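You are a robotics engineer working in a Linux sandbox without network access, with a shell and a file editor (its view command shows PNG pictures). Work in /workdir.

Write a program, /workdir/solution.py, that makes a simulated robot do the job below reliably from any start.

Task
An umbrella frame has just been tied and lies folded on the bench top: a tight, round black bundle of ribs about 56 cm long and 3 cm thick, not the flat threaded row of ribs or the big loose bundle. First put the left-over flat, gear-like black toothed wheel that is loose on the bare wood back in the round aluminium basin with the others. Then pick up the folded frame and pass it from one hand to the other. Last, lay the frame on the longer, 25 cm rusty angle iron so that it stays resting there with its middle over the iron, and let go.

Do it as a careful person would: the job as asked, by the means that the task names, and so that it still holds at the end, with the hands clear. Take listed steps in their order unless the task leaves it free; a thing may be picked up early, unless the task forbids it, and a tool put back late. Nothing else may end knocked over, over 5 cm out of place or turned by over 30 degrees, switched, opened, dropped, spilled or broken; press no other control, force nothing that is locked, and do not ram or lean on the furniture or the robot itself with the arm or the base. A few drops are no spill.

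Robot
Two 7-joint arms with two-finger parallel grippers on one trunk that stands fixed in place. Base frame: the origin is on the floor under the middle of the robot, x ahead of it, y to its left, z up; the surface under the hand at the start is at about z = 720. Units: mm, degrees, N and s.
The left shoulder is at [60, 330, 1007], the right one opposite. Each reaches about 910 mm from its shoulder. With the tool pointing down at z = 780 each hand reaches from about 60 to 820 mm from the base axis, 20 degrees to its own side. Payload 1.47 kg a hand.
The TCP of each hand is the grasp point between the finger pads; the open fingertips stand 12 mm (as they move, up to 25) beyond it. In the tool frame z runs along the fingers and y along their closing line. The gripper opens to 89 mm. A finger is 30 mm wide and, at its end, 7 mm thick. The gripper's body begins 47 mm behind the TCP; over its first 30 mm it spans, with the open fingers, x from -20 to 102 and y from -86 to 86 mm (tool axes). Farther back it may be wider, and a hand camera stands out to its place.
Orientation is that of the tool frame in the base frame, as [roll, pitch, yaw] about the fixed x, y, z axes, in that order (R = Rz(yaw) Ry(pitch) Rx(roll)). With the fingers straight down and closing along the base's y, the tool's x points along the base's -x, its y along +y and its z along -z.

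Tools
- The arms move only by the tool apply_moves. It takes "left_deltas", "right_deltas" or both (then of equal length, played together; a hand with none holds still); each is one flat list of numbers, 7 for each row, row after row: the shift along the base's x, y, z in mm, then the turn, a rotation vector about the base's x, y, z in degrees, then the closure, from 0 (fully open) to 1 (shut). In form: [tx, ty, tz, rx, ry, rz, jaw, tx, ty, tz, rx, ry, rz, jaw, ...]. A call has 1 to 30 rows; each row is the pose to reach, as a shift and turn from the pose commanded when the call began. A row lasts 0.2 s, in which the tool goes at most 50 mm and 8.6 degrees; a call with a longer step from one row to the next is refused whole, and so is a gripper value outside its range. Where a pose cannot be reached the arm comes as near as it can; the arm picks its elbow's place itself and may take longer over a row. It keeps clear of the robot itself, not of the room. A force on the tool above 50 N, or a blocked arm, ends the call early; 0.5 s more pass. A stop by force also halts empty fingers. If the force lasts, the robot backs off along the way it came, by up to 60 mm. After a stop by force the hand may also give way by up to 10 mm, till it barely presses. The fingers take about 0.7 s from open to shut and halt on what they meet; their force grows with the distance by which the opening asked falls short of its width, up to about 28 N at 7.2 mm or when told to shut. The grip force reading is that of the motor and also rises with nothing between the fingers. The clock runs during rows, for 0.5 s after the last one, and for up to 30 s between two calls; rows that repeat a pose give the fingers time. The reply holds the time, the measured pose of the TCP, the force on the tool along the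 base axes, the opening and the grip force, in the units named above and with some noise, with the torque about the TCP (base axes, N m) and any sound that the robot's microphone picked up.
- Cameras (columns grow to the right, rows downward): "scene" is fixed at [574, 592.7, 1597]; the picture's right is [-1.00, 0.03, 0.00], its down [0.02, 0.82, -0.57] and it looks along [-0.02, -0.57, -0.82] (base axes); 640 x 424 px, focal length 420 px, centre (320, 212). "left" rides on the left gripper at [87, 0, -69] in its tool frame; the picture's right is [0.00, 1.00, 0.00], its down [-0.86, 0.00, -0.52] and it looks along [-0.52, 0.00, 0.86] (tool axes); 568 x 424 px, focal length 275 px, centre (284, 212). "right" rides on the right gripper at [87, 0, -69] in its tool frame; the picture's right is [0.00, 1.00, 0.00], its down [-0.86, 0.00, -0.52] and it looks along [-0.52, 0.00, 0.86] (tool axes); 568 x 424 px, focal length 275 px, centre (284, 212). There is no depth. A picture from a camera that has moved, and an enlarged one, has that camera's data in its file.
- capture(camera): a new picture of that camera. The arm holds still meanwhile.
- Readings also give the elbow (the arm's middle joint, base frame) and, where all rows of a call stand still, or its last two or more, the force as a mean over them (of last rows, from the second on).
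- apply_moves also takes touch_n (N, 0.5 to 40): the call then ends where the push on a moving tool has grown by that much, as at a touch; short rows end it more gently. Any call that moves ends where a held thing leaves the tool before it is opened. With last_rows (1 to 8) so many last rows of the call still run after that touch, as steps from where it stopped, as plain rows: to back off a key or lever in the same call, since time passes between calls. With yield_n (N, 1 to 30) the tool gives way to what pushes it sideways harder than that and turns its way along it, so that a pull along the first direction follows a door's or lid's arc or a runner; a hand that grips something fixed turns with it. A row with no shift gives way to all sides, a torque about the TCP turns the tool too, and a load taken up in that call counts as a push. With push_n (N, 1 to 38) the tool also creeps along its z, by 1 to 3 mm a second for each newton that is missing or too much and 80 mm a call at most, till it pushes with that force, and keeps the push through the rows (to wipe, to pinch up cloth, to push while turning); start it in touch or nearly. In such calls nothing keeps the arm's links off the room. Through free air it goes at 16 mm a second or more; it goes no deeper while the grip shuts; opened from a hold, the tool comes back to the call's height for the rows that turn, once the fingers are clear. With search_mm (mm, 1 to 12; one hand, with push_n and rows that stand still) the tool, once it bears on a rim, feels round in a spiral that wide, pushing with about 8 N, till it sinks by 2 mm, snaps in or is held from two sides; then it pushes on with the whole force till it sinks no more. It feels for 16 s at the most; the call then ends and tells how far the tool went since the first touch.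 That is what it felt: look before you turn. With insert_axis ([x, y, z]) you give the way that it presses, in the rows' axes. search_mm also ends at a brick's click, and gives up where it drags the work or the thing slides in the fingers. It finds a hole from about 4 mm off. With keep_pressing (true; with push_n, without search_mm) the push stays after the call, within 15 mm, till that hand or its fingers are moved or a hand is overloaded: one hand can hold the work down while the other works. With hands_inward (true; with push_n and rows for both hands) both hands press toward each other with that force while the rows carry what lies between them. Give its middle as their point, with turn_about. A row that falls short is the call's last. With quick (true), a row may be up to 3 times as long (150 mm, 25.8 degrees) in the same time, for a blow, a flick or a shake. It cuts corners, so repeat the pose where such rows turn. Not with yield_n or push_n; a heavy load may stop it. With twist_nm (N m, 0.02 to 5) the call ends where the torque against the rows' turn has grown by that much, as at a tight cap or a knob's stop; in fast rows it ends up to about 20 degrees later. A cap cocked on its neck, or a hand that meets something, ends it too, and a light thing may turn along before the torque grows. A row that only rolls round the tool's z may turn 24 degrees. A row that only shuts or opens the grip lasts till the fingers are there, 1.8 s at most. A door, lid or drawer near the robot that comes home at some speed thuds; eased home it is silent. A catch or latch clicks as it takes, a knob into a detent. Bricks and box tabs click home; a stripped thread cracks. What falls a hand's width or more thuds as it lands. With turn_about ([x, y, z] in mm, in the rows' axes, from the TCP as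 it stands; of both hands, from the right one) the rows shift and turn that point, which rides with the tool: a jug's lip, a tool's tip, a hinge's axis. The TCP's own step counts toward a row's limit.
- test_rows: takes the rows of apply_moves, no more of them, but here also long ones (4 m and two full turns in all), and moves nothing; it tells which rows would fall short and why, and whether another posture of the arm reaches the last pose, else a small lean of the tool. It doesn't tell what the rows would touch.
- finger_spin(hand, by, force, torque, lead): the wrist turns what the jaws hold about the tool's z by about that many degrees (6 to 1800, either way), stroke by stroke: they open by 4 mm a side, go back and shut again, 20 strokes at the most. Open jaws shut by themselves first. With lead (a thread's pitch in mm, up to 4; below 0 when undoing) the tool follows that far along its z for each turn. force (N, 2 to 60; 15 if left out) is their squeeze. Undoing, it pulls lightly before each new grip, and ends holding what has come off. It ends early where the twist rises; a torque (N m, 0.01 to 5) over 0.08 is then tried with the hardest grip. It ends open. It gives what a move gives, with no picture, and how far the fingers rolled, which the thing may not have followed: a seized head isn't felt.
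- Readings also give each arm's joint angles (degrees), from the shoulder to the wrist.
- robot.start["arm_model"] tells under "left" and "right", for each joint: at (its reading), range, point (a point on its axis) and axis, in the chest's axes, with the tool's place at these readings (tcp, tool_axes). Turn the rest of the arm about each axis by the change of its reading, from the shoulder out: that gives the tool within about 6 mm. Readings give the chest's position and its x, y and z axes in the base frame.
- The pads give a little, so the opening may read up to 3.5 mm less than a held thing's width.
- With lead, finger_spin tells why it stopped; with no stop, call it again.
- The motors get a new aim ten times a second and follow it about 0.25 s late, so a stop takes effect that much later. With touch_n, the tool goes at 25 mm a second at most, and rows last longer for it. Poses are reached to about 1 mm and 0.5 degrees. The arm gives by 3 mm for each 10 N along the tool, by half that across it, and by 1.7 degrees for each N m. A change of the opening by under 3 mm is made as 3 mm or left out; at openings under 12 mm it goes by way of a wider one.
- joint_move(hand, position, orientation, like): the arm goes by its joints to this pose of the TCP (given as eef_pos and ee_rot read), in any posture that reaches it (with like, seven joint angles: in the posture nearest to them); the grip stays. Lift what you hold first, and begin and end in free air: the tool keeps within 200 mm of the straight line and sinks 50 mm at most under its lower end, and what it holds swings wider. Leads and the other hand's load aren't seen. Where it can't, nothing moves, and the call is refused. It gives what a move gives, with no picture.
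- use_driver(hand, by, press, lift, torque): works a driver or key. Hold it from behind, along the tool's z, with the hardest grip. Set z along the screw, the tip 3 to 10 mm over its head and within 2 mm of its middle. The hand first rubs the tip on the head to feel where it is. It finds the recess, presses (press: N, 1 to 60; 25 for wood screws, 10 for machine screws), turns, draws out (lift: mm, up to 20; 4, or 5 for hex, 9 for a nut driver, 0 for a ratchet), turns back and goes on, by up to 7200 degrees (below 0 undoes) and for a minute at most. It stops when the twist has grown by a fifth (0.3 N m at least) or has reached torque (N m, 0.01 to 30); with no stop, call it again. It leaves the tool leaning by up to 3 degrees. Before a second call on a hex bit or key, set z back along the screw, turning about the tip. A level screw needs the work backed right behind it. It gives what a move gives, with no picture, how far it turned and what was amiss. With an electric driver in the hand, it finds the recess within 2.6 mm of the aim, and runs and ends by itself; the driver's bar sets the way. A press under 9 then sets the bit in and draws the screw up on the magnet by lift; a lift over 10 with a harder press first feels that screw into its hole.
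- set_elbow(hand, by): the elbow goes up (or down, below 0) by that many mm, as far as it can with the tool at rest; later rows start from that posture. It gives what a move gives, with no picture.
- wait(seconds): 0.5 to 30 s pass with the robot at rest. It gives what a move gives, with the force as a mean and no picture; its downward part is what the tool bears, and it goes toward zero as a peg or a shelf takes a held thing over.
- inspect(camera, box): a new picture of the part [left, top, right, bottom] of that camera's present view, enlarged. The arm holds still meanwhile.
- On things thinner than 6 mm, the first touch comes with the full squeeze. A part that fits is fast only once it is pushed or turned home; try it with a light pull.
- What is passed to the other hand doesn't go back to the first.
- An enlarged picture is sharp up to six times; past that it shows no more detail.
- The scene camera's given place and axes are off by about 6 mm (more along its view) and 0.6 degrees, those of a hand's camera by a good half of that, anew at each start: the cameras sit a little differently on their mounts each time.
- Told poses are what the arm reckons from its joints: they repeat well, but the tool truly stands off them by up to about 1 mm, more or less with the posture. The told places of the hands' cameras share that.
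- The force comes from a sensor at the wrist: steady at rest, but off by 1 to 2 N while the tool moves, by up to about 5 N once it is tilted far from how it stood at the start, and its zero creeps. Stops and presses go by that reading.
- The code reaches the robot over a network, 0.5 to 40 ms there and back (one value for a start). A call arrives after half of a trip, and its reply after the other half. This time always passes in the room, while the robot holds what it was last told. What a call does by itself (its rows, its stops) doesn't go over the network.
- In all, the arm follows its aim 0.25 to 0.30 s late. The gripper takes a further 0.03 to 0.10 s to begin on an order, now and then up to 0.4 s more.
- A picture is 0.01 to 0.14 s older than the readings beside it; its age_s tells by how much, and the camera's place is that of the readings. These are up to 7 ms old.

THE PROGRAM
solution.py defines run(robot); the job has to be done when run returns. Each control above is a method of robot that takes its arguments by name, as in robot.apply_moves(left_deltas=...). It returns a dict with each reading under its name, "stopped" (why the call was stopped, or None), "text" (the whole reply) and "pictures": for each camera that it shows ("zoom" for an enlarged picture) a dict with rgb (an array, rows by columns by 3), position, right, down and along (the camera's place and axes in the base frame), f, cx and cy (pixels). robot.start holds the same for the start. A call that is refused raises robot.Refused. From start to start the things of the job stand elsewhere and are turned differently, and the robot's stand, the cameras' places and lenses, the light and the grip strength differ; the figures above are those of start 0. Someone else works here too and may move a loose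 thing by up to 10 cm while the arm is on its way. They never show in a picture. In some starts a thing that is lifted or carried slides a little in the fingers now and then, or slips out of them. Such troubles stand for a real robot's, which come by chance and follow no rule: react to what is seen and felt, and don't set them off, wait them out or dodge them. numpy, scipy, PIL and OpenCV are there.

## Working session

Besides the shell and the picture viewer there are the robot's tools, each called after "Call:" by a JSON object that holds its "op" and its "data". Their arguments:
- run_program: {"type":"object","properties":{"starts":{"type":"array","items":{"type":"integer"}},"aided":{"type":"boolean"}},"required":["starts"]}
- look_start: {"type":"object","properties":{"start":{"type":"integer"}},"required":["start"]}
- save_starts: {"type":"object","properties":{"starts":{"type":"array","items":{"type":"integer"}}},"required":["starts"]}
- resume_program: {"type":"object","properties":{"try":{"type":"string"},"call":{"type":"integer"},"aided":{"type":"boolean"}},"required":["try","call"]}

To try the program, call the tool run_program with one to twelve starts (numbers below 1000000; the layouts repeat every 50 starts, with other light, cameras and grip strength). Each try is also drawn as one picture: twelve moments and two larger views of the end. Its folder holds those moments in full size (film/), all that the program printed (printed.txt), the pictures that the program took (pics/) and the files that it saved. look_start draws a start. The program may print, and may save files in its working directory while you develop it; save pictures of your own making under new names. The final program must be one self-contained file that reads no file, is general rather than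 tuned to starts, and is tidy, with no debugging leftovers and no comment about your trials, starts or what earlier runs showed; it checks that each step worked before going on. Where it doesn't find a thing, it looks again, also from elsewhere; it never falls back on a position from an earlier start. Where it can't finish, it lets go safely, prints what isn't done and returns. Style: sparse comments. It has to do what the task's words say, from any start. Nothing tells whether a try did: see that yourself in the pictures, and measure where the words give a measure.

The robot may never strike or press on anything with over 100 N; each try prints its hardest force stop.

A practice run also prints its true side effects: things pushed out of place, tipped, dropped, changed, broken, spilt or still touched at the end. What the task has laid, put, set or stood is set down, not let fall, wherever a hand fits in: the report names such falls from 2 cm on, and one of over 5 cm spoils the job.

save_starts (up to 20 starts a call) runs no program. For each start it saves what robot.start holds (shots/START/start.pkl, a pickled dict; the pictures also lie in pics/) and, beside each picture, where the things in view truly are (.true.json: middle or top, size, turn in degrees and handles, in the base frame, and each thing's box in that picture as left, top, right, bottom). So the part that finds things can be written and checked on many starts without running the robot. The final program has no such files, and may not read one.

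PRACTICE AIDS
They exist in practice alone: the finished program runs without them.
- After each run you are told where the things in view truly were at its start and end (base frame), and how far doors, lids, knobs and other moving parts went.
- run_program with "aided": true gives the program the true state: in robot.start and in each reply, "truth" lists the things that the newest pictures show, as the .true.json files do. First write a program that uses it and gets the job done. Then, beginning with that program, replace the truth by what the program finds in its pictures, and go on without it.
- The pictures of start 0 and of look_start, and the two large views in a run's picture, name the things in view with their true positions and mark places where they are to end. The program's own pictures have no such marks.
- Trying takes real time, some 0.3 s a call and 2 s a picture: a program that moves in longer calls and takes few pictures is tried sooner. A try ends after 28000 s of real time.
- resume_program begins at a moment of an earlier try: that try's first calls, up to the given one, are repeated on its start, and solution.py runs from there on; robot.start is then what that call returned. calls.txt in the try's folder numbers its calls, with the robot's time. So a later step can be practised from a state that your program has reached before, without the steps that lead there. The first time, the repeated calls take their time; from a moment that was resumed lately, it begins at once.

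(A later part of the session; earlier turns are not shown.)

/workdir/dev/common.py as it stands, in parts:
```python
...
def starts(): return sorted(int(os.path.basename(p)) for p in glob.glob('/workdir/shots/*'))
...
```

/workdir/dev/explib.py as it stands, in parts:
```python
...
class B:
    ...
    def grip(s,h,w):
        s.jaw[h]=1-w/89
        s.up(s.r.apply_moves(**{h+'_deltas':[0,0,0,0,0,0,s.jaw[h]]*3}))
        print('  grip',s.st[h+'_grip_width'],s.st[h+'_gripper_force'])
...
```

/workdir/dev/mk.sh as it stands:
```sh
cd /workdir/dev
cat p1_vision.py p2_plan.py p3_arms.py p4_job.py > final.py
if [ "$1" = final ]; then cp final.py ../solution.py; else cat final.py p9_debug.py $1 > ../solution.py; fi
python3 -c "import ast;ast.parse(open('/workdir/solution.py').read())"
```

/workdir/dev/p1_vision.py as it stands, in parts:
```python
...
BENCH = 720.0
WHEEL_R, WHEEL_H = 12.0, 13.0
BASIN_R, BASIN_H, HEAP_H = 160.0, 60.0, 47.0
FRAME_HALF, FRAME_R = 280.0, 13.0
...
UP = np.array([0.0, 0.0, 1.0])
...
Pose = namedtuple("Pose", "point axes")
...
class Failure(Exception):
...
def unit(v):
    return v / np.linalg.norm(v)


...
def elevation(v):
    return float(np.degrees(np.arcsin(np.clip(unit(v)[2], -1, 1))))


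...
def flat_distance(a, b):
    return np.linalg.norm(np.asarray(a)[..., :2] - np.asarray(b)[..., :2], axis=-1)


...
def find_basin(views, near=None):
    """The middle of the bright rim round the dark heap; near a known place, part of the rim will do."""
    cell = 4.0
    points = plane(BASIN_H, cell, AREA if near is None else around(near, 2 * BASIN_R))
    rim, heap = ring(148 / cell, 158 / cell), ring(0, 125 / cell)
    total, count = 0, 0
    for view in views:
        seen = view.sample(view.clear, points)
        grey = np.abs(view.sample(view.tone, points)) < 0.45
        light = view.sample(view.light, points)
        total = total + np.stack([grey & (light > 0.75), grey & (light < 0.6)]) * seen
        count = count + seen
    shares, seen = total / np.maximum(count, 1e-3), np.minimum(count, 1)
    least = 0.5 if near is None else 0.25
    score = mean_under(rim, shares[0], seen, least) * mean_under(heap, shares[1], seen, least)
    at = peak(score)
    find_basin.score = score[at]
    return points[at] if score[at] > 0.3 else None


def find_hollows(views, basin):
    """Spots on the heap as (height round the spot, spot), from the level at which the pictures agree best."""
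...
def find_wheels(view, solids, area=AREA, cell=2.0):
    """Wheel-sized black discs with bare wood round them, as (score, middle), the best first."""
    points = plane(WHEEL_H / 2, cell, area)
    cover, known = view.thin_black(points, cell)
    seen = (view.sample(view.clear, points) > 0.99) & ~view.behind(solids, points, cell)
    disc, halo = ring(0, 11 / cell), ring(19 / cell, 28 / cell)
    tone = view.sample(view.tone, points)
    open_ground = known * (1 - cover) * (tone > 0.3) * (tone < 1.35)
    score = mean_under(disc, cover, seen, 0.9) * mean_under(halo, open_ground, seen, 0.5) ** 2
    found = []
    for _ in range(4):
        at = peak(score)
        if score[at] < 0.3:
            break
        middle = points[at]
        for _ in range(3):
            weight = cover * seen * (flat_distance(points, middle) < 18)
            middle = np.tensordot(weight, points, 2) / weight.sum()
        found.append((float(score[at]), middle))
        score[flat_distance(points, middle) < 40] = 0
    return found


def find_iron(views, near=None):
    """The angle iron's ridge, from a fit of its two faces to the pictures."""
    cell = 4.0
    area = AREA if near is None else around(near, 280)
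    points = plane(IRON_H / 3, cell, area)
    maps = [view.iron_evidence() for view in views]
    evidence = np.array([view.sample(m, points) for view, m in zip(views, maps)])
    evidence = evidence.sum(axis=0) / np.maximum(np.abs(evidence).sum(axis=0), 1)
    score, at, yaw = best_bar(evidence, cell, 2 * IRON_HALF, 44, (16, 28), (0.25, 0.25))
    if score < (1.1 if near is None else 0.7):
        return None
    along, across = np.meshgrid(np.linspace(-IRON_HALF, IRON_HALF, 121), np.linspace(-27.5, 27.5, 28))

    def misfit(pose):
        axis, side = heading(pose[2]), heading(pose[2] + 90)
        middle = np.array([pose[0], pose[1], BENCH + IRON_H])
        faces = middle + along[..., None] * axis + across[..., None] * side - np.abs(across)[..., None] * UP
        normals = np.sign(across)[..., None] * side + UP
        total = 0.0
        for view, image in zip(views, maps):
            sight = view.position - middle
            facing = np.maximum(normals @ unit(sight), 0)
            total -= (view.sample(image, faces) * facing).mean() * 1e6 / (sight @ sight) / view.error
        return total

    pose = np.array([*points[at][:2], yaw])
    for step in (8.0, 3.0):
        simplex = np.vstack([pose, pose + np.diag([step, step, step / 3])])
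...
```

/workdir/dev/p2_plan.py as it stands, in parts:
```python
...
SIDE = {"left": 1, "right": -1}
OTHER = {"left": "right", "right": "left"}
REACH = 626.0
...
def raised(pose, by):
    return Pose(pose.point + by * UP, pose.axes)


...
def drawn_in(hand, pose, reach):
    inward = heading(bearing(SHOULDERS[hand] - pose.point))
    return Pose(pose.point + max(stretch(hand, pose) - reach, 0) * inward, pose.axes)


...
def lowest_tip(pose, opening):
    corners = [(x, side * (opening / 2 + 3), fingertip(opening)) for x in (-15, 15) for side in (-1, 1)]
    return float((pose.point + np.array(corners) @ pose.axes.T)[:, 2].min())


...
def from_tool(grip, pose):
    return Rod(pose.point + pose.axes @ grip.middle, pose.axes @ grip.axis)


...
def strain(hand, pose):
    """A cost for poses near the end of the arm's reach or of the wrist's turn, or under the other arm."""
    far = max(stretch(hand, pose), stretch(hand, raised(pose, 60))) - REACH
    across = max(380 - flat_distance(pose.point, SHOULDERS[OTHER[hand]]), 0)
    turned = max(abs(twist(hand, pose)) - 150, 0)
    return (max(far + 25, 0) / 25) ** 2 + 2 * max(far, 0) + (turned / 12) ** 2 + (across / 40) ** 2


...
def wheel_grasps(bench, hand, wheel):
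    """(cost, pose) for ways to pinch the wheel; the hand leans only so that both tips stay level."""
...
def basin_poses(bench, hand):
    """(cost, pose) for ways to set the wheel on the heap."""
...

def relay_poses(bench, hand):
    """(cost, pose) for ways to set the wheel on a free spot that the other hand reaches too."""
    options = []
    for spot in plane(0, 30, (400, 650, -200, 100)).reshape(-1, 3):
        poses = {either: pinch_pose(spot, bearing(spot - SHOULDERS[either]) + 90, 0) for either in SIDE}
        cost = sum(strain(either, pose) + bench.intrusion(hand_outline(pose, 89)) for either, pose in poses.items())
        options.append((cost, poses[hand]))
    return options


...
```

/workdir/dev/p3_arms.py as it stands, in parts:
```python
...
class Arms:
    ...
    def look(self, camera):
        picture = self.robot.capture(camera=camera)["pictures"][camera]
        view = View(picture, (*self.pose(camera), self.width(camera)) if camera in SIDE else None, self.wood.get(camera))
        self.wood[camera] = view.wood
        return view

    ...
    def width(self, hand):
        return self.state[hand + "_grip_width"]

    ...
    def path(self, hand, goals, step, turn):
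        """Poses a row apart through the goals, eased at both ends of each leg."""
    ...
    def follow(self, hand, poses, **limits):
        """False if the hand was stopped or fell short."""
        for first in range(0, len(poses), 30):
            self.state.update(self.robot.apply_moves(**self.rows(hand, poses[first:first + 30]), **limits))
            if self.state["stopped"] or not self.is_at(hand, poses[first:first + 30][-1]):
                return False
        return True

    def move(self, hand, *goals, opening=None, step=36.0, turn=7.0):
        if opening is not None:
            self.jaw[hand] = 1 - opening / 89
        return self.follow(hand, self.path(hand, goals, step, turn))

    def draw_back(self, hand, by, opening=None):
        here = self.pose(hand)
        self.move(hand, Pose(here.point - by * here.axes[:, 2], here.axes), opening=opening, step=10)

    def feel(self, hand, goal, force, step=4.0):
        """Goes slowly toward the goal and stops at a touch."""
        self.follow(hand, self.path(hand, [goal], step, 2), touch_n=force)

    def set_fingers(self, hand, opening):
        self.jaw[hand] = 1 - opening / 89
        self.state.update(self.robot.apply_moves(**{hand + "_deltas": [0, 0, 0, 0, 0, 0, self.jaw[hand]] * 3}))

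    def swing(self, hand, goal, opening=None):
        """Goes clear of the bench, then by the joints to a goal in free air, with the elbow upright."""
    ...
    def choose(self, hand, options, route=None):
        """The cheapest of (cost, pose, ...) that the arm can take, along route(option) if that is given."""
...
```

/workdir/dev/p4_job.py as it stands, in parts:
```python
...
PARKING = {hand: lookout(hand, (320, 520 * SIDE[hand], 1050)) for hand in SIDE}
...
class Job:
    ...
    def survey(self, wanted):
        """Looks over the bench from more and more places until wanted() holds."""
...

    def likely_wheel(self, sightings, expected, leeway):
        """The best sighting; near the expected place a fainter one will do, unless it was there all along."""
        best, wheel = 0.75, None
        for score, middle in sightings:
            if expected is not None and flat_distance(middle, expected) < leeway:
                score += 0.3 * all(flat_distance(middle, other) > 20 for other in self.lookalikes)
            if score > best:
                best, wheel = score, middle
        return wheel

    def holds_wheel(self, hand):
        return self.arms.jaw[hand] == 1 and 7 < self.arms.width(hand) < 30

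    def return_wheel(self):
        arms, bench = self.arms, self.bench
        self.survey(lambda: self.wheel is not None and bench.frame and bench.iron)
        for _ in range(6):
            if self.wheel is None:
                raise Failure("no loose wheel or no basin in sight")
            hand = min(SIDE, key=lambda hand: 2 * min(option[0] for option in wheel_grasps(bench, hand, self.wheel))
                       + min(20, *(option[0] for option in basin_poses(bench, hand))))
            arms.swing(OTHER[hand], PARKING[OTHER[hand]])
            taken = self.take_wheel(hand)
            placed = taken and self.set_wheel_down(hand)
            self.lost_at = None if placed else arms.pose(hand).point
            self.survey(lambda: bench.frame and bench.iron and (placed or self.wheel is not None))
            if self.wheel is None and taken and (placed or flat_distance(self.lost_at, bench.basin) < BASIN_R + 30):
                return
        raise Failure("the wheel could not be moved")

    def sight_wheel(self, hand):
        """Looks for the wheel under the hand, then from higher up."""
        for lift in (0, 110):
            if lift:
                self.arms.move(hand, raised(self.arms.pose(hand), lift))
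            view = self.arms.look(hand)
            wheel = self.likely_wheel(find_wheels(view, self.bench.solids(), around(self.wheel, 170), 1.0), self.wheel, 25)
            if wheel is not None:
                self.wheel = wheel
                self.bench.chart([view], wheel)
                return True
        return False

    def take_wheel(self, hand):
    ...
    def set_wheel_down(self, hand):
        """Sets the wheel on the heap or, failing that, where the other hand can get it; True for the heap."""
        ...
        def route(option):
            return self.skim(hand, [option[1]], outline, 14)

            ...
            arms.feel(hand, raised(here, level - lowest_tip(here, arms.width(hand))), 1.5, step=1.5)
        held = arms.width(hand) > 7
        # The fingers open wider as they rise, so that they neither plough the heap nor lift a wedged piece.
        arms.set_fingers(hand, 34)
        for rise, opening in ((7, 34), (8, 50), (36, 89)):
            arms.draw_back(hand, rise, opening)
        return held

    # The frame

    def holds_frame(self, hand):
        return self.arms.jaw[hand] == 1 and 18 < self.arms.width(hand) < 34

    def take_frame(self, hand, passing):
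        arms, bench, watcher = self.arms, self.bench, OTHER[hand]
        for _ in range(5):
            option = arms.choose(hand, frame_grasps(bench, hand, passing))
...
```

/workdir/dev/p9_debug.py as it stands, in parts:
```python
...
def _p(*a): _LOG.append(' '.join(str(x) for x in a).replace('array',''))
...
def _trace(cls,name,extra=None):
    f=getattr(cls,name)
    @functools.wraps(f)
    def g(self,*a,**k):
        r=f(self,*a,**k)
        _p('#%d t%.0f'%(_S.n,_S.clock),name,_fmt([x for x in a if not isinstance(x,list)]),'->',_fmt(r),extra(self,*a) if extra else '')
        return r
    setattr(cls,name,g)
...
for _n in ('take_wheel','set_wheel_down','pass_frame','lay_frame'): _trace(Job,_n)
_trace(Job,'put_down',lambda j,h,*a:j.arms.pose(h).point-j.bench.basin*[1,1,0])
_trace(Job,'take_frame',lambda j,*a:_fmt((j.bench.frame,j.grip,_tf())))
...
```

```bash
cd /workdir; cut -c1-220 runs/023_start12/log.txt | sed -n 12,40p; tail -5 runs/023_start12/printed.txt | cut -c1-300; for d in runs/016_* runs/023_* runs/012_*; do grep -m1 "choose" $d/log.txt | cut -c1-100; done
```

```text
#23 t34 set_fingers (left 0) -> None 23.6
#24 t35 take_wheel (left) -> True 
#25 t35 choose (left fn) -> (0.02 Pose([596.  252.  793.4] [ 180.    0. -160.])) 
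#33 t49 set_fingers (left 34) -> None 33.4
#36 t53 put_down (left 771.51) -> True [-68.6 -15.6 848. ]
#36 t53 set_wheel_down (left) -> True 
#45 t63 survey (fn) -> True (wheel [431.8 197.7 726.5] basin [600. 256. 780.] frame Rod([ 439.6 -169.1  733.3] y90.2 e-0.0) iron Rod([ 756.8 -144.7  748. ] y81.0 e0.0) front 256.00)
#46 t69 choose (left) -> (18.92 Pose([424.2 195.  746.4] [ 180.    0. -160.])) 
#48 t73 hover (left Pose([424.2 195.  791.4] [ 180.    0. -160.]) 46.00) -> True [  19.    4.    1.  146.   -0.   30. -139.]
#49 t73 sight_wheel (left) -> True (([429.2, 195.3, 726.5]), [467.0, 237.0, 780.0])
#52 t79 set_fingers (left 0) -> None 0.0
#53 t81 choose (left) -> (12.62 Pose([421.7 192.6 746.4] [ 180.    0. -160.])) 
#54 t82 hover (left Pose([421.7 192.6 791.4] [ 180.    0. -160.]) 46.00) -> True [  18.    4.    2.  146.   -0.   30. -139.]
#57 t84 sight_wheel (left) -> False (([429.2, 195.3, 726.5]), [494.0, 292.0, 777.0])
#57 t84 take_wheel (left) -> False 
#59 t87 set_fingers (left 89) -> None 88.9
#74 t106 survey (fn) -> False (wheel None basin [596. 252. 780.] frame Rod([ 440.3 -167.8  733.3] y90.0 e-0.0) iron Rod([ 757.6 -143.5  748. ] y81.0 e0.0) front 252.00)
END across -309.5 along 78.4 z 733 skew -81 tilt 0 wheel r 115 z 777
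Stopped (no loose wheel or no basin in sight): the wheel is not in the basin; the frame is not passed over; the frame is not on the iron.
END across -309.5 along 78.4 z 733 skew -81 tilt 0 wheel r 115 z 777
#9 t15 choose (right) -> (0.01 Pose([ 676.3 -118.   746.4] [180.   0. 170.])) 
#9 t13 choose (right) -> (0.00 Pose([ 610.5 -160.   746.4] [180.   0. 160.])) 
#9 t14 choose (left) -> (0.00 Pose([519.  -36.4 746.4] [180.   0. 180.])) 
#9 t14 choose (left) -> (0.00 Pose([548.2 -83.4 746.4] [180.   0. 180.])) 
#9 t13 choose (left) -> (0.00 Pose([399.1  34.5 746.4] [180.   0. 180.])) 
#9 t20 choose (left) -> (0.00 Pose([484.  -89.7 746.4] [180.   0. 180.])) 
#9 t15 choose (left) -> (0.00 Pose([443.4   6.5 746.4] [180.   0. 180.])) 
#9 t14 choose (left) -> (8.22 Pose([822.3 108.9 750.6] [-180.   30. -170.])) 
#9 t14 choose (left) -> (0.75 Pose([ 604.7 -141.9  748.3] [180.   8. 170.])) 
#9 t14 choose (left) -> (0.00 Pose([591.9 -76.  746.4] [180.   0. 180.])) 
#9 t15 choose (right) -> (4.07 Pose([785.2 -45.9 750.3] [180. -23.  30.])) 
#9 t14 choose (left) -> (0.50 Pose([406.2 187.3 746.4] [180.   0. 180.])) 
#9 t13 choose (left) -> (0.14 Pose([ 565.  -132.3  746.4] [180.   0. 180.])) 
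#9 t13 choose (right) -> (0.00 Pose([ 524.4 -235.3  746.4] [180.   0. 160.])) 
#9 t13 choose (left) -> (0.69 Pose([389.7  62.9 746.4] [180.   0. 180.])) 
#9 t15 choose (left) -> (8.04 Pose([815.7  97.7 750.6] [-180.   30. -170.])) 
#9 t14 choose (right) -> (1.90 Pose([ 776.2 -118.1  749.6] [180.  16. 170.])) 
#9 t13 choose (left) -> (0.00 Pose([543.1 -47.8 746.4] [180.   0. 180.])) 
#9 t14 choose (left) -> (7.94 Pose([337.5 -47.  746.4] [180.   0. 180.])) 
#9 t14 choose (left) -> (8.26 Pose([822.5 107.5 750.6] [-180.   30. -170.])) 
#9 t14 choose (left) -> (0.00 Pose([ 441.5 -199.6  746.4] [180.   0. 180.])) 
```

```bash
cd /workdir/dev; python3 - <<'E'
s=open('p1_vision.py').read()
s=s.replace("    find_basin.score = score[at]\n    return points[at] if score[at] > 0.3 else None","    return points[at] if score[at] > (0.3 if near is None else 0.45) else None")
s=s.replace("BASIN_R, BASIN_H, HEAP_H = 160.0, 60.0, 47.0","BASIN_R, BASIN_H, HEAP_H = 160.0, 60.0, 53.5")
open('p1_vision.py','w').write(s)

s=open('p2_plan.py').read()
s=s.replace('''def relay_poses(bench, hand):''','''def release_poses(hand, here, grip, hollows):
    """(cost, pose) for ways to hold the wheel just over a hollow of the heap, best of all level."""
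    axis = here.axes @ grip.axis
    levelling = unit(np.cross(axis * axis[2] + 1e-6, UP)) * (90 - abs(elevation(axis)))
    options = []
    for share in (0, 0.5, 1):
        pose = Pose(np.zeros(3), Rotation.from_rotvec(share * levelling, degrees=True).as_matrix() @ here.axes)
        wheel = from_tool(grip, pose)
        bottom = wheel.middle[2] - WHEEL_R * np.hypot(*wheel.axis[:2]) - WHEEL_H / 2 * abs(wheel.axis[2])
        offset = np.array([*wheel.middle[:2], min(bottom, lowest_tip(pose, 2 * WHEEL_R))])
        for height, spot in hollows:
            pose = Pose(np.array([*spot[:2], BENCH + HEAP_H]) - offset, pose.axes)
            options.append((height + strain(hand, pose) + (90 - abs(elevation(wheel.axis))) / 5, pose))
    return options


def relay_poses(bench, hand):''')
open('p2_plan.py','w').write(s)

s=open('p3_arms.py').read()
s=s.replace('''        """Goes slowly toward the goal and stops at a touch."""
        self.follow(hand, self.path(hand, [goal], step, 2), touch_n=force)''','''        """Goes slowly toward the goal; False if a touch stopped it."""
        return self.follow(hand, self.path(hand, [goal], step, 2), touch_n=force)''')
open('p3_arms.py','w').write(s)

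s=open('p4_job.py').read()
a=s.index("    def likely_wheel("); b=s.index("    def holds_wheel(")
s=s[:a]+'''    def likely_wheel(self, sightings, expected, leeway):
        """The best sighting; a fainter one will do near the expected place, but not if it was there all along."""
        best, wheel = 0.75, None
        for score, middle in sightings:
            if any(flat_distance(middle, other) < 20 for other in self.lookalikes):
                score -= 0.15
            elif expected is not None and flat_distance(middle, expected) < leeway:
                score += 0.3
            if score > best:
                best, wheel = score, middle
        return wheel

'''+s[b:]
a=s.index("    def return_wheel("); b=s.index("    def sight_wheel(")
s=s[:a]+'''    def return_wheel(self):
        """Done when the wheel has been let go over the basin and none is left on the bench."""
        arms, bench, delivered = self.arms, self.bench, False
        self.survey(lambda: self.wheel is not None and bench.frame and bench.iron)
        for _ in range(7):
            if self.wheel is None:
                break
            hand = min(SIDE, key=lambda hand: 2 * min(option[0] for option in wheel_grasps(bench, hand, self.wheel))
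                       + min(20, *(option[0] for option in basin_poses(bench, hand))))
            arms.swing(OTHER[hand], PARKING[OTHER[hand]])
            if self.take_wheel(hand):
                delivered = self.set_wheel_down(hand)
            self.lost_at = None if delivered else arms.pose(hand).point
            self.survey(lambda: bench.frame and bench.iron and (delivered or self.wheel is not None))
            if self.lost_at is not None and self.wheel is None and self.wheel_grip:
                delivered = flat_distance(self.lost_at, bench.basin) < BASIN_R + 60
        if self.wheel is not None:
            raise Failure("the wheel could not be moved")
        if not delivered:
            raise Failure("no loose wheel or no basin in sight")

'''+s[b:]
a=s.index("        for _ in range(3):\n            option = arms.choose(hand, basin_poses"); b=s.index("    # The frame")
s=s[:a]+'''        for _ in range(4):
            option = arms.choose(hand, basin_poses(bench, hand), route)
            if option is None:
                break
            arrived = arms.follow(hand, route(option))
            hollows = self.sight_heap(hand) if self.holds_wheel(hand) else None
            if not self.holds_wheel(hand):
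                return False
            option = arrived and hollows and arms.choose(hand, release_poses(hand, arms.pose(hand), self.wheel_grip, hollows))
            if option:
                # Pressed pieces would spring out of the basin, so the wheel is never pushed into the heap.
                arms.move(hand, raised(option[1], 20), step=20)
                if not arms.feel(hand, option[1], 1.5, step=2):
                    arms.draw_back(hand, 5)
                return self.release(hand)
        option = arms.choose(hand, relay_poses(bench, hand), route)
        if option:
            arms.follow(hand, route(option))
        self.put_down(hand)
        return False

    def sight_heap(self, hand):
        """The heap's hollows, from two close pictures; None if the basin isn't where it was."""
        arms, bench = self.arms, self.bench
        here, aim = arms.pose(hand), bench.basin
        views = [arms.look(hand)]
        aside = np.copysign(40, (aim - here.point) @ here.axes[:, 1]) * here.axes[:, 1]
        arms.move(hand, Pose(here.point + aside, here.axes), step=20)
        views.append(arms.look(hand))
        basin = find_basin(views, aim)
        if basin is None:
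            arms.move(hand, drawn_in(hand, raised(here, 180), REACH - 10))
            basin = find_basin([arms.look(hand)], aim)
            arms.move(hand, here)
        if basin is not None and flat_distance(basin, aim) < 25:
            return find_hollows(views, (aim + basin) / 2) + [(BASIN_H + 5, basin)]
        bench.basin = aim if basin is None else basin
        return None

    def put_down(self, hand):
        """Lowers what the hand holds until it rests on the bench, and lets go."""
        arms = self.arms
        here = arms.pose(hand)
        if arms.width(hand) > 7:
            arms.feel(hand, raised(here, BENCH - 2 - lowest_tip(here, arms.width(hand))), 2, step=2)
        self.release(hand)

    def release(self, hand):
        """Opens the fingers more and more as they rise, so that they plough nothing; False if they were empty."""
        held = self.arms.width(hand) > 7
        self.arms.set_fingers(hand, 34)
        for rise, opening in ((7, 34), (8, 50), (36, 89)):
            self.arms.draw_back(hand, rise, opening)
        return held

'''+s[b:]
open('p4_job.py','w').write(s)
s=open('p9_debug.py').read()
s=s.replace("_trace(Job,'put_down',lambda j,h,*a:j.arms.pose(h).point-j.bench.basin*[1,1,0])","_trace(Job,'release',lambda j,h,*a:j.arms.pose(h).point-j.bench.basin*[1,1,0])\n_fh=find_hollows\ndef find_hollows(v,b):\n    r=_fh(v,b); m=min(r,key=lambda x:x[0]) if r else None\n    _p('hollows',b,len(r),m and ('%.1f'%m[0],m[1]-b),'median %.1f'%np.median([x[0] for x in r]) if r else ''); return r")
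open('p9_debug.py','w').write(s)
E
sh mk.sh; cat > t15.py <<'E'
from tv import *
np.set_printoptions(precision=0,suppress=True,linewidth=200)
E=[]
for s in starts():
    V,S,T=views(s); b=find_basin(V); E.append(flat_distance(b,T['aluminium basin']['centre']))
print(np.array(E))
E
python3 t15.py
```

```text
[ 2. 13.  8.  4.  4.  4.  4.  2.  6.  6.  2.  2.  6.  8.  3.  2.  2.  3.  2.  2.  2.  2.  3.  6.  7.  4.  7.  3.  4.  6.]
```

Call:
{"op": "run_program", "data": {"starts": [11,12,58,20,21,23,24,26], "aided": true}}

```text
start 11: the program ran to its end; ended at 126 s after 78 calls; force stops 0; side effects: none; picture: runs/025_start11/film.png
truly, at the start (base frame, mm): fallen notch middle [606.0, -145.0, 726.0], turned -120.0 degrees; aluminium basin middle [650.0, 248.0, 750.0], turned -90.0 degrees; folded umbrella frame middle [490.0, -170.0, 733.0], turned -90.0 degrees; angle iron rest middle [740.0, -438.0, 734.0], turned 46.0 degrees; threaded umbrella rib middle [387.0, 172.0, 722.0], turned 95.0 degrees; threaded umbrella rib middle [382.0, 171.0, 722.0], turned 95.0 degrees; threaded umbrella rib middle [377.0, 171.0, 722.0], turned 95.0 degrees; threaded umbrella rib middle [372.0, 171.0, 722.0], turned 95.0 degrees; threaded umbrella rib middle [368.0, 170.0, 722.0], turned 95.0 degrees; threaded umbrella rib middle [363.0, 170.0, 722.0], turned 95.0 degrees; threaded umbrella rib middle [358.0, 169.0, 722.0], turned 95.0 degrees; threaded umbrella rib middle [353.0, 169.0, 722.0], turned 95.0 degrees; yellow long-shanked nippers middle [475.0, 326.0, 725.0], turned -107.0 degrees; stretcher middle [375.0, 315.0, 724.0], turned to -0.0 degrees (shut 0.0, open 165.0); stretcher middle [370.0, 315.0, 724.0], turned to -0.0 degrees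 (shut 0.0, open 165.0); handle of the yellow long-shanked nippers middle [445.0, 331.0, 725.0], turned to 15.0 degrees (shut 0.0, open 15.0)
truly, at the end (base frame, mm): fallen notch middle [636.0, 149.0, 776.0], turned -77.0 degrees; aluminium basin middle [650.0, 248.0, 750.0], turned -90.0 degrees; folded umbrella frame middle [732.0, -431.0, 760.0], turned -65.0 degrees; angle iron rest middle [740.0, -438.0, 734.0], turned 46.0 degrees; yellow long-shanked nippers middle [475.0, 326.0, 725.0], turned -107.0 degrees; threaded umbrella rib middle [387.0, 172.0, 722.0], turned 95.0 degrees; threaded umbrella rib middle [382.0, 171.0, 722.0], turned 95.0 degrees; threaded umbrella rib middle [377.0, 171.0, 722.0], turned 95.0 degrees; threaded umbrella rib middle [372.0, 171.0, 722.0], turned 95.0 degrees; threaded umbrella rib middle [368.0, 170.0, 722.0], turned 95.0 degrees; threaded umbrella rib middle [363.0, 170.0, 722.0], turned 95.0 degrees; handle of the yellow long-shanked nippers middle [445.0, 331.0, 725.0], turned to 15.0 degrees (shut 0.0, open 15.0); threaded umbrella rib middle [358.0, 169.0, 722.0], turned 95.0 degrees; threaded umbrella rib middle [353.0, 169.0, 722.0], turned 95.0 degrees; stretcher middle [375.0, 315.0, 724.0], turned to -0.0 degrees (shut 0.0, open 165.0); stretcher middle [370.0, 315.0, 724.0], turned to -0.0 degrees (shut 0.0, open 165.0)
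truly, parts that move: stretcher turns from 0 (shut) to 165 (open) degrees: -0 at the start, -0 to -0 on the way, -0 at the end; stretcher turns from 0 (shut) to 165 (open) degrees: -0 at the start, -0 to -0 on the way, -0 at the end; handle of the yellow long-shanked nippers turns from 0 (shut) to 15 (open) degrees: 15 at the start, 15 to 15 on the way, 15 at the end; stretcher turns from 0 (shut) to 165 (open) degrees: -0 at the start, -0 to -0 on the way, -0 at the end; stretcher turns from 0 (shut) to 165 (open) degrees: -0 at the start, -0 to -0 on the way, -0 at the end; stretcher turns from 0 (shut) to 165 (open) degrees: -0 at the start, -0 to -0 on the way, -0 at the end; stretcher turns from 0 (shut) to 165 (open) degrees: -0 at the start, -0 to -0 on the way, -0 at the end; stretcher turns from 0 (shut) to 165 (open) degrees: -0 at the start, -0 to -0 on the way, -0 at the end
END across 10.6 along -0.5 z 760 skew -21 tilt 6 wheel r 100 z 776

start 12: the program ran to its end; ended at 136 s after 78 calls; force stops 0; side effects: none; picture: runs/025_start12/film.png
truly, at the start (base frame, mm): fallen notch middle [592.0, -71.0, 726.0], turned -102.0 degrees; aluminium basin middle [600.0, 248.0, 750.0], turned -90.0 degrees; folded umbrella frame middle [440.0, -170.0, 733.0], turned -90.0 degrees; angle iron rest middle [758.0, -141.0, 734.0], turned -99.0 degrees; threaded umbrella rib middle [337.0, 172.0, 722.0], turned 95.0 degrees; threaded umbrella rib middle [332.0, 171.0, 722.0], turned 95.0 degrees; threaded umbrella rib middle [327.0, 171.0, 722.0], turned 95.0 degrees; threaded umbrella rib middle [322.0, 171.0, 722.0], turned 95.0 degrees; threaded umbrella rib middle [318.0, 170.0, 722.0], turned 95.0 degrees; threaded umbrella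 rib middle [313.0, 170.0, 722.0], turned 95.0 degrees; threaded umbrella rib middle [308.0, 169.0, 722.0], turned 95.0 degrees; threaded umbrella rib middle [303.0, 169.0, 722.0], turned 95.0 degrees; yellow long-shanked nippers middle [425.0, 326.0, 725.0], turned -107.0 degrees; handle of the yellow long-shanked nippers middle [395.0, 331.0, 725.0], turned to 15.0 degrees (shut 0.0, open 15.0); stretcher middle [325.0, 315.0, 724.0], turned to -0.0 degrees (shut 0.0, open 165.0); stretcher middle [320.0, 315.0, 724.0], turned to -0.0 degrees (shut 0.0, open 165.0)
truly, at the end (base frame, mm): fallen notch middle [532.0, 225.0, 779.0], turned -72.0 degrees; aluminium basin middle [600.0, 248.0, 750.0], turned -90.0 degrees; folded umbrella frame middle [747.0, -140.0, 760.0], turned 166.0 degrees; angle iron rest middle [758.0, -141.0, 734.0], turned -99.0 degrees; yellow long-shanked nippers middle [425.0, 326.0, 725.0], turned -107.0 degrees; threaded umbrella rib middle [337.0, 172.0, 722.0], turned 95.0 degrees; threaded umbrella rib middle [332.0, 171.0, 722.0], turned 95.0 degrees; handle of the yellow long-shanked nippers middle [395.0, 331.0, 725.0], turned to 15.0 degrees (shut 0.0, open 15.0); threaded umbrella rib middle [327.0, 171.0, 722.0], turned 95.0 degrees; threaded umbrella rib middle [322.0, 171.0, 722.0], turned 95.0 degrees; threaded umbrella rib middle [318.0, 170.0, 722.0], turned 95.0 degrees; threaded umbrella rib middle [313.0, 170.0, 722.0], turned 95.0 degrees; threaded umbrella rib middle [308.0, 169.0, 722.0], turned 95.0 degrees; threaded umbrella rib middle [303.0, 169.0, 722.0], turned 95.0 degrees
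truly, parts that move: handle of the yellow long-shanked nippers turns from 0 (shut) to 15 (open) degrees: 15 at the start, 15 to 15 on the way, 15 at the end; stretcher turns from 0 (shut) to 165 (open) degrees: -0 at the start, -0 to -0 on the way, -0 at the end; stretcher turns from 0 (shut) to 165 (open) degrees: -0 at the start, -0 to -0 on the way, -0 at the end; stretcher turns from 0 (shut) to 165 (open) degrees: -0 at the start, -0 to -0 on the way, -0 at the end; stretcher turns from 0 (shut) to 165 (open) degrees: -0 at the start, -0 to -0 on the way, -0 at the end; stretcher turns from 0 (shut) to 165 (open) degrees: -0 at the start, -0 to -0 on the way, -0 at the end; spare end of the tie wire of the set turns from -130 (shut) to 130 (open) degrees: 0 at the start, 0 to 0 on the way, 0 at the end; spare end of the tie wire of the set turns from -130 (shut) to 130 (open) degrees: 0 at the start, 0 to 0 on the way, 0 at the end
END across -11.0 along 0.7 z 760 skew -5 tilt 6 wheel r 72 z 779

start 58: the program ran to its end; ended at 138 s after 84 calls; force stops 0; side effects: none; picture: runs/025_start58/film.png
truly, at the start (base frame, mm): fallen notch middle [822.0, 105.0, 726.0], turned -81.0 degrees; aluminium basin middle [650.0, 298.0, 750.0], turned -90.0 degrees; folded umbrella frame middle [490.0, -120.0, 733.0], turned -90.0 degrees; angle iron rest middle [642.0, -208.0, 734.0], turned 36.0 degrees; threaded umbrella rib middle [387.0, 222.0, 722.0], turned 95.0 degrees; threaded umbrella rib middle [382.0, 221.0, 722.0], turned 95.0 degrees; threaded umbrella rib middle [377.0, 221.0, 722.0], turned 95.0 degrees; threaded umbrella rib middle [372.0, 221.0, 722.0], turned 95.0 degrees; threaded umbrella rib middle [368.0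, 220.0, 722.0], turned 95.0 degrees; threaded umbrella rib middle [363.0, 220.0, 722.0], turned 95.0 degrees; threaded umbrella rib middle [358.0, 219.0, 722.0], turned 95.0 degrees; threaded umbrella rib middle [353.0, 219.0, 722.0], turned 95.0 degrees; yellow long-shanked nippers middle [475.0, 376.0, 725.0], turned -107.0 degrees; handle of the yellow long-shanked nippers middle [445.0, 381.0, 725.0], turned to 15.0 degrees (shut 0.0, open 15.0); stretcher middle [375.0, 365.0, 724.0], turned to -0.0 degrees (shut 0.0, open 165.0); stretcher middle [370.0, 365.0, 724.0], turned to -0.0 degrees (shut 0.0, open 165.0)
truly, at the end (base frame, mm): fallen notch middle [640.0, 204.0, 775.0], turned -42.0 degrees; aluminium basin middle [650.0, 298.0, 750.0], turned -90.0 degrees; folded umbrella frame middle [651.0, -220.0, 760.0], turned -59.0 degrees; angle iron rest middle [642.0, -208.0, 734.0], turned 36.0 degrees; threaded umbrella rib middle [363.0, 220.0, 722.0], turned 95.0 degrees; yellow long-shanked nippers middle [475.0, 376.0, 725.0], turned -107.0 degrees; threaded umbrella rib middle [358.0, 219.0, 722.0], turned 95.0 degrees; threaded umbrella rib middle [353.0, 219.0, 722.0], turned 95.0 degrees; handle of the yellow long-shanked nippers middle [445.0, 381.0, 725.0], turned to 15.0 degrees (shut 0.0, open 15.0)
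truly, parts that move: handle of the yellow long-shanked nippers turns from 0 (shut) to 15 (open) degrees: 15 at the start, 15 to 15 on the way, 15 at the end; stretcher turns from 0 (shut) to 165 (open) degrees: -0 at the start, -0 to -0 on the way, -0 at the end; stretcher turns from 0 (shut) to 165 (open) degrees: -0 at the start, -0 to -0 on the way, -0 at the end; stretcher turns from 0 (shut) to 165 (open) degrees: -0 at the start, -0 to -0 on the way, -0 at the end; spare end of the tie wire of the set turns from -130 (shut) to 130 (open) degrees: 0 at the start, 0 to 0 on the way, -0 at the end; spare end of the tie wire of the set turns from -130 (shut) to 130 (open) degrees: 0 at the start, 0 to 0 on the way, 0 at the end; spare end of the tie wire of the set turns from -130 (shut) to 130 (open) degrees: 0 at the start, 0 to 0 on the way, 0 at the end; spare end of the tie wire of the set turns from -130 (shut) to 130 (open) degrees: 0 at the start, 0 to 0 on the way, 0 at the end
END across -15.0 along 0.2 z 760 skew -5 tilt 6 wheel r 95 z 775

start 20: the program ran to its end; ended at 162 s after 110 calls; force stops 0; side effects: none; picture: runs/025_start20/film.png
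truly, at the start (base frame, mm): fallen notch middle [692.0, -55.0, 726.0], turned 104.0 degrees; aluminium basin middle [600.0, 298.0, 750.0], turned -90.0 degrees; folded umbrella frame middle [440.0, -120.0, 733.0], turned -90.0 degrees; angle iron rest middle [694.0, -393.0, 734.0], turned -53.0 degrees; threaded umbrella rib middle [337.0, 222.0, 722.0], turned 95.0 degrees; threaded umbrella rib middle [332.0, 221.0, 722.0], turned 95.0 degrees; threaded umbrella rib middle [327.0, 221.0, 722.0], turned 95.0 degrees; threaded umbrella rib middle [322.0, 221.0, 722.0], turned 95.0 degrees; threaded umbrella rib middle [318.0, 220.0, 722.0], turned 95.0 degrees; threaded umbrella rib middle [313.0, 220.0, 722.0], turned 95.0 degrees; threaded umbrella rib middle [308.0, 219.0, 722.0], turned 95.0 degrees; threaded umbrella rib middle [303.0, 219.0, 722.0], turned 95.0 degrees; yellow long-shanked nippers middle [425.0, 376.0, 725.0], turned -107.0 degrees; handle of the yellow long-shanked nippers middle [395.0, 381.0, 725.0], turned to 15.0 degrees (shut 0.0, open 15.0); stretcher middle [325.0, 365.0, 724.0], turned to -0.0 degrees (shut 0.0, open 165.0); stretcher middle [320.0, 365.0, 724.0], turned to -0.0 degrees (shut 0.0, open 165.0)
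truly, at the end (base frame, mm): fallen notch middle [581.0, 242.0, 780.0], turned 142.0 degrees; aluminium basin middle [600.0, 298.0, 750.0], turned -90.0 degrees; folded umbrella frame middle [695.0, -404.0, 760.0], turned -137.0 degrees; angle iron rest middle [694.0, -393.0, 734.0], turned -53.0 degrees; threaded umbrella rib middle [337.0, 222.0, 722.0], turned 95.0 degrees; threaded umbrella rib middle [332.0, 221.0, 722.0], turned 95.0 degrees; threaded umbrella rib middle [327.0, 221.0, 722.0], turned 95.0 degrees; threaded umbrella rib middle [322.0, 221.0, 722.0], turned 95.0 degrees; threaded umbrella rib middle [318.0, 220.0, 722.0], turned 95.0 degrees; threaded umbrella rib middle [313.0, 220.0, 722.0], turned 95.0 degrees; threaded umbrella rib middle [308.0, 219.0, 722.0], turned 95.0 degrees; threaded umbrella rib middle [303.0, 219.0, 722.0], turned 95.0 degrees
truly, parts that move: handle of the yellow long-shanked nippers turns from 0 (shut) to 15 (open) degrees: 15 at the start, 15 to 15 on the way, 15 at the end; stretcher turns from 0 (shut) to 165 (open) degrees: -0 at the start, -0 to -0 on the way, -0 at the end; stretcher turns from 0 (shut) to 165 (open) degrees: -0 at the start, -0 to -0 on the way, -0 at the end; spare end of the tie wire of the set turns from -130 (shut) to 130 (open) degrees: 0 at the start, 0 to 0 on the way, 0 at the end; spare end of the tie wire of the set turns from -130 (shut) to 130 (open) degrees: 0 at the start, 0 to 0 on the way, 0 at the end; spare end of the tie wire of the set turns from -130 (shut) to 130 (open) degrees: 0 at the start, 0 to 0 on the way, 0 at the end; spare end of the tie wire of the set turns from -130 (shut) to 130 (open) degrees: -0 at the start, -0 to -0 on the way, -0 at the end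; spare end of the tie wire of the set turns from -130 (shut) to 130 (open) degrees: 0 at the start, 0 to 0 on the way, 0 at the end
END across -5.8 along 9.4 z 760 skew 6 tilt 6 wheel r 59 z 780

start 21: the program ran to its end; ended at 152 s after 95 calls; force stops 0; side effects: none; picture: runs/025_start21/film.png
truly, at the start (base frame, mm): fallen notch middle [557.0, -72.0, 726.0], turned -147.0 degrees; aluminium basin middle [650.0, 248.0, 750.0], turned -90.0 degrees; folded umbrella frame middle [494.0, -247.0, 733.0], turned -93.0 degrees; angle iron rest middle [622.0, -377.0, 734.0], turned 117.0 degrees; threaded umbrella rib middle [387.0, 172.0, 722.0], turned 95.0 degrees; threaded umbrella rib middle [382.0, 171.0, 722.0], turned 95.0 degrees; threaded umbrella rib middle [377.0, 171.0, 722.0], turned 95.0 degrees; threaded umbrella rib middle [372.0, 171.0, 722.0], turned 95.0 degrees; threaded umbrella rib middle [368.0, 170.0, 722.0], turned 95.0 degrees; threaded umbrella rib middle [363.0, 170.0, 722.0], turned 95.0 degrees; threaded umbrella rib middle [358.0, 169.0, 722.0], turned 95.0 degrees; threaded umbrella rib middle [353.0, 169.0, 722.0], turned 95.0 degrees; yellow long-shanked nippers middle [475.0, 326.0, 725.0], turned -107.0 degrees; stretcher middle [375.0, 315.0, 724.0], turned to -0.0 degrees (shut 0.0, open 165.0); stretcher middle [370.0, 315.0, 724.0], turned to -0.0 degrees (shut 0.0, open 165.0); handle of the yellow long-shanked nippers middle [445.0, 331.0, 725.0], turned to 15.0 degrees (shut 0.0, open 15.0)
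truly, at the end (base frame, mm): fallen notch middle [570.0, 239.0, 774.0], turned -105.0 degrees; aluminium basin middle [650.0, 248.0, 750.0], turned -90.0 degrees; folded umbrella frame middle [616.0, -384.0, 760.0], turned -147.0 degrees; angle iron rest middle [622.0, -377.0, 734.0], turned 117.0 degrees; yellow long-shanked nippers middle [475.0, 326.0, 725.0], turned -107.0 degrees; threaded umbrella rib middle [387.0, 172.0, 722.0], turned 95.0 degrees; threaded umbrella rib middle [382.0, 171.0, 722.0], turned 95.0 degrees; threaded umbrella rib middle [377.0, 171.0, 722.0], turned 95.0 degrees; threaded umbrella rib middle [372.0, 171.0, 722.0], turned 95.0 degrees; threaded umbrella rib middle [368.0, 170.0, 722.0], turned 95.0 degrees; handle of the yellow long-shanked nippers middle [445.0, 331.0, 725.0], turned to 15.0 degrees (shut 0.0, open 15.0); threaded umbrella rib middle [363.0, 170.0, 722.0], turned 95.0 degrees; threaded umbrella rib middle [358.0, 169.0, 722.0], turned 95.0 degrees; threaded umbrella rib middle [353.0, 169.0, 722.0], turned 95.0 degrees; stretcher middle [375.0, 315.0, 724.0], turned to -0.0 degrees (shut 0.0, open 165.0); stretcher middle [370.0, 315.0, 724.0], turned to -0.0 degrees (shut 0.0, open 165.0)
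truly, parts that move: stretcher turns from 0 (shut) to 165 (open) degrees: -0 at the start, -0 to -0 on the way, -0 at the end; stretcher turns from 0 (shut) to 165 (open) degrees: -0 at the start, -0 to -0 on the way, -0 at the end; handle of the yellow long-shanked nippers turns from 0 (shut) to 15 (open) degrees: 15 at the start, 15 to 15 on the way, 15 at the end; stretcher turns from 0 (shut) to 165 (open) degrees: -0 at the start, -0 to -0 on the way, -0 at the end; stretcher turns from 0 (shut) to 165 (open) degrees: -0 at the start, -0 to -0 on the way, -0 at the end; stretcher turns from 0 (shut) to 165 (open) degrees: -0 at the start, -0 to -0 on the way, -0 at the end; stretcher turns from 0 (shut) to 165 (open) degrees: -0 at the start, -0 to -0 on the way, -0 at the end; spare end of the tie wire of the set turns from -130 (shut) to 130 (open) degrees: -0 at the start, -0 to -0 on the way, -0 at the end
END across 8.5 along -3.5 z 760 skew 6 tilt 6 wheel r 81 z 774

start 23: the program ran to its end; ended at 131 s after 79 calls; force stops 0; side effects: none; picture: runs/025_start23/film.png
truly, at the start (base frame, mm): fallen notch middle [436.0, -188.0, 726.0], turned 1.0 degrees; aluminium basin middle [550.0, 198.0, 750.0], turned -90.0 degrees; folded umbrella frame middle [390.0, -220.0, 733.0], turned -90.0 degrees; angle iron rest middle [699.0, -386.0, 734.0], turned 90.0 degrees; threaded umbrella rib middle [287.0, 122.0, 722.0], turned 95.0 degrees; threaded umbrella rib middle [282.0, 121.0, 722.0], turned 95.0 degrees; threaded umbrella rib middle [277.0, 121.0, 722.0], turned 95.0 degrees; threaded umbrella rib middle [272.0, 121.0, 722.0], turned 95.0 degrees; threaded umbrella rib middle [268.0, 120.0, 722.0], turned 95.0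 degrees; threaded umbrella rib middle [263.0, 120.0, 722.0], turned 95.0 degrees; threaded umbrella rib middle [258.0, 119.0, 722.0], turned 95.0 degrees; threaded umbrella rib middle [253.0, 119.0, 722.0], turned 95.0 degrees; yellow long-shanked nippers middle [375.0, 276.0, 725.0], turned -107.0 degrees; handle of the yellow long-shanked nippers middle [345.0, 281.0, 725.0], turned to 15.0 degrees (shut 0.0, open 15.0); stretcher middle [275.0, 265.0, 724.0], turned to -0.0 degrees (shut 0.0, open 165.0); stretcher middle [270.0, 265.0, 724.0], turned to -0.0 degrees (shut 0.0, open 165.0)
truly, at the end (base frame, mm): fallen notch middle [480.0, 168.0, 777.0], turned 43.0 degrees; aluminium basin middle [550.0, 198.0, 750.0], turned -90.0 degrees; folded umbrella frame middle [710.0, -386.0, 760.0], turned -7.0 degrees; angle iron rest middle [699.0, -386.0, 734.0], turned 90.0 degrees; yellow long-shanked nippers middle [375.0, 276.0, 725.0], turned -107.0 degrees; handle of the yellow long-shanked nippers middle [345.0, 281.0, 725.0], turned to 15.0 degrees (shut 0.0, open 15.0); microfibre cloth middle [882.0, -332.0, 723.0], its own corners [[783.0, -229.0, 725.0], [778.0, -426.0, 723.0], [976.0, -432.0, 723.0], [981.0, -235.0, 724.0]], 100% lying open; grey-green phone middle [705.0, 435.0, 738.0], turned -79.0 degrees; notch in the heap middle [630.0, 447.0, 726.0], turned -90.0 degrees; threaded umbrella rib middle [287.0, 122.0, 722.0], turned 95.0 degrees
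truly, parts that move: handle of the yellow long-shanked nippers turns from 0 (shut) to 15 (open) degrees: 15 at the start, 15 to 15 on the way, 15 at the end; stretcher turns from 0 (shut) to 165 (open) degrees: -0 at the start, -0 to -0 on the way, -0 at the end; stretcher turns from 0 (shut) to 165 (open) degrees: -0 at the start, -0 to -0 on the way, -0 at the end; spare end of the tie wire of the set turns from -130 (shut) to 130 (open) degrees: 0 at the start, 0 to 0 on the way, -0 at the end; tie wire of the set turns from -130 (shut) to 130 (open) degrees: -0 at the start, -0 to -0 on the way, -0 at the end; stretcher turns from 0 (shut) to 165 (open) degrees: -0 at the start, -0 to -0 on the way, -0 at the end; stretcher turns from 0 (shut) to 165 (open) degrees: -0 at the start, -0 to -0 on the way, -0 at the end; spare end of the tie wire of the set turns from -130 (shut) to 130 (open) degrees: 0 at the start, 0 to 0 on the way, 0 at the end
END across -11.0 along 0.0 z 760 skew -7 tilt 5 wheel r 76 z 777

start 24: the program ran to its end; ended at 120 s after 74 calls; force stops 0; side effects: none; picture: runs/025_start24/film.png
truly, at the start (base frame, mm): fallen notch middle [746.0, -97.0, 726.0], turned 166.0 degrees; aluminium basin middle [600.0, 198.0, 750.0], turned -90.0 degrees; folded umbrella frame middle [440.0, -220.0, 733.0], turned -90.0 degrees; angle iron rest middle [657.0, -328.0, 734.0], turned -158.0 degrees; threaded umbrella rib middle [337.0, 122.0, 722.0], turned 95.0 degrees; threaded umbrella rib middle [332.0, 121.0, 722.0], turned 95.0 degrees; threaded umbrella rib middle [327.0, 121.0, 722.0], turned 95.0 degrees; threaded umbrella rib middle [322.0, 121.0, 722.0], turned 95.0 degrees; threaded umbrella rib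 middle [318.0, 120.0, 722.0], turned 95.0 degrees; threaded umbrella rib middle [313.0, 120.0, 722.0], turned 95.0 degrees; threaded umbrella rib middle [308.0, 119.0, 722.0], turned 95.0 degrees; threaded umbrella rib middle [303.0, 119.0, 722.0], turned 95.0 degrees; yellow long-shanked nippers middle [425.0, 276.0, 725.0], turned -107.0 degrees; handle of the yellow long-shanked nippers middle [395.0, 281.0, 725.0], turned to 15.0 degrees (shut 0.0, open 15.0); stretcher middle [325.0, 265.0, 724.0], turned to -0.0 degrees (shut 0.0, open 165.0); stretcher middle [320.0, 265.0, 724.0], turned to -0.0 degrees (shut 0.0, open 165.0)
truly, at the end (base frame, mm): fallen notch middle [519.0, 184.0, 781.0], turned 171.0 degrees; aluminium basin middle [600.0, 198.0, 750.0], turned -90.0 degrees; folded umbrella frame middle [658.0, -318.0, 760.0], turned -74.0 degrees; angle iron rest middle [657.0, -328.0, 734.0], turned -158.0 degrees; yellow long-shanked nippers middle [425.0, 276.0, 725.0], turned -107.0 degrees; handle of the yellow long-shanked nippers middle [395.0, 281.0, 725.0], turned to 15.0 degrees (shut 0.0, open 15.0); threaded umbrella rib middle [337.0, 122.0, 722.0], turned 95.0 degrees; threaded umbrella rib middle [332.0, 121.0, 722.0], turned 95.0 degrees; threaded umbrella rib middle [327.0, 121.0, 722.0], turned 95.0 degrees; threaded umbrella rib middle [322.0, 121.0, 722.0], turned 95.0 degrees; threaded umbrella rib middle [318.0, 120.0, 722.0], turned 95.0 degrees; threaded umbrella rib middle [313.0, 120.0, 722.0], turned 95.0 degrees; threaded umbrella rib middle [308.0, 119.0, 722.0], turned 95.0 degrees; threaded umbrella rib middle [303.0, 119.0, 722.0], turned 95.0 degrees; clear rivet box middle [424.0, 414.0, 732.0], turned -98.0 degrees
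truly, parts that move: handle of the yellow long-shanked nippers turns from 0 (shut) to 15 (open) degrees: 15 at the start, 15 to 15 on the way, 15 at the end; stretcher turns from 0 (shut) to 165 (open) degrees: -0 at the start, -0 to -0 on the way, -0 at the end; stretcher turns from 0 (shut) to 165 (open) degrees: -0 at the start, -0 to -0 on the way, -0 at the end; stretcher turns from 0 (shut) to 165 (open) degrees: -0 at the start, -0 to -0 on the way, -0 at the end; stretcher turns from 0 (shut) to 165 (open) degrees: -0 at the start, -0 to -0 on the way, -0 at the end; stretcher turns from 0 (shut) to 165 (open) degrees: -0 at the start, -0 to -0 on the way, -0 at the end; stretcher turns from 0 (shut) to 165 (open) degrees: -0 at the start, -0 to -0 on the way, -0 at the end; stretcher turns from 0 (shut) to 165 (open) degrees: -0 at the start, -0 to -0 on the way, -0 at the end
END across -8.9 along -4.7 z 760 skew -6 tilt 6 wheel r 82 z 781

start 26: the program ran to its end; ended at 113 s after 74 calls; force stops 0; side effects: none; picture: runs/025_start26/film.png
truly, at the start (base frame, mm): fallen notch middle [519.0, -106.0, 726.0], turned -118.0 degrees; aluminium basin middle [600.0, 198.0, 750.0], turned -90.0 degrees; folded umbrella frame middle [440.0, -220.0, 733.0], turned -90.0 degrees; angle iron rest middle [637.0, -463.0, 734.0], turned -168.0 degrees; threaded umbrella rib middle [337.0, 122.0, 722.0], turned 95.0 degrees; threaded umbrella rib middle [332.0, 121.0, 722.0], turned 95.0 degrees; threaded umbrella rib middle [327.0, 121.0, 722.0], turned 95.0 degrees; threaded umbrella rib middle [322.0, 121.0, 722.0], turned 95.0 degrees; threaded umbrella rib middle [318.0, 120.0, 722.0], turned 95.0 degrees; threaded umbrella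 rib middle [313.0, 120.0, 722.0], turned 95.0 degrees; threaded umbrella rib middle [308.0, 119.0, 722.0], turned 95.0 degrees; threaded umbrella rib middle [303.0, 119.0, 722.0], turned 95.0 degrees; yellow long-shanked nippers middle [425.0, 276.0, 725.0], turned -107.0 degrees; stretcher middle [325.0, 265.0, 724.0], turned to -0.0 degrees (shut 0.0, open 165.0); stretcher middle [320.0, 265.0, 724.0], turned to -0.0 degrees (shut 0.0, open 165.0); stretcher middle [315.0, 265.0, 724.0], turned to -0.0 degrees (shut 0.0, open 165.0)
truly, at the end (base frame, mm): fallen notch middle [586.0, 114.0, 775.0], turned -51.0 degrees; aluminium basin middle [600.0, 198.0, 750.0], turned -90.0 degrees; folded umbrella frame middle [642.0, -454.0, 760.0], turned -83.0 degrees; angle iron rest middle [637.0, -463.0, 734.0], turned -168.0 degrees; yellow long-shanked nippers middle [425.0, 276.0, 725.0], turned -107.0 degrees; handle of the yellow long-shanked nippers middle [395.0, 281.0, 725.0], turned to 15.0 degrees (shut 0.0, open 15.0); threaded umbrella rib middle [337.0, 122.0, 722.0], turned 95.0 degrees; threaded umbrella rib middle [332.0, 121.0, 722.0], turned 95.0 degrees; threaded umbrella rib middle [327.0, 121.0, 722.0], turned 95.0 degrees; threaded umbrella rib middle [322.0, 121.0, 722.0], turned 95.0 degrees; threaded umbrella rib middle [318.0, 120.0, 722.0], turned 95.0 degrees; threaded umbrella rib middle [313.0, 120.0, 722.0], turned 95.0 degrees; threaded umbrella rib middle [308.0, 119.0, 722.0], turned 95.0 degrees; stretcher middle [325.0, 265.0, 724.0], turned to -0.0 degrees (shut 0.0, open 165.0); threaded umbrella rib middle [303.0, 119.0, 722.0], turned 95.0 degrees; stretcher middle [320.0, 265.0, 724.0], turned to -0.0 degrees (shut 0.0,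 open 165.0)
truly, parts that move: stretcher turns from 0 (shut) to 165 (open) degrees: -0 at the start, -0 to -0 on the way, -0 at the end; stretcher turns from 0 (shut) to 165 (open) degrees: -0 at the start, -0 to -0 on the way, -0 at the end; stretcher turns from 0 (shut) to 165 (open) degrees: -0 at the start, -0 to -0 on the way, -0 at the end; stretcher turns from 0 (shut) to 165 (open) degrees: -0 at the start, -0 to -0 on the way, -0 at the end; handle of the yellow long-shanked nippers turns from 0 (shut) to 15 (open) degrees: 15 at the start, 15 to 15 on the way, 15 at the end; spare end of the tie wire of the set turns from -130 (shut) to 130 (open) degrees: 0 at the start, 0 to 0 on the way, 0 at the end; stretcher turns from 0 (shut) to 165 (open) degrees: -0 at the start, -0 to -0 on the way, -0 at the end; spare end of the tie wire of the set turns from -130 (shut) to 130 (open) degrees: 0 at the start, 0 to 0 on the way, 0 at the end
END across -7.8 along -6.8 z 760 skew -5 tilt 6 wheel r 85 z 775
```

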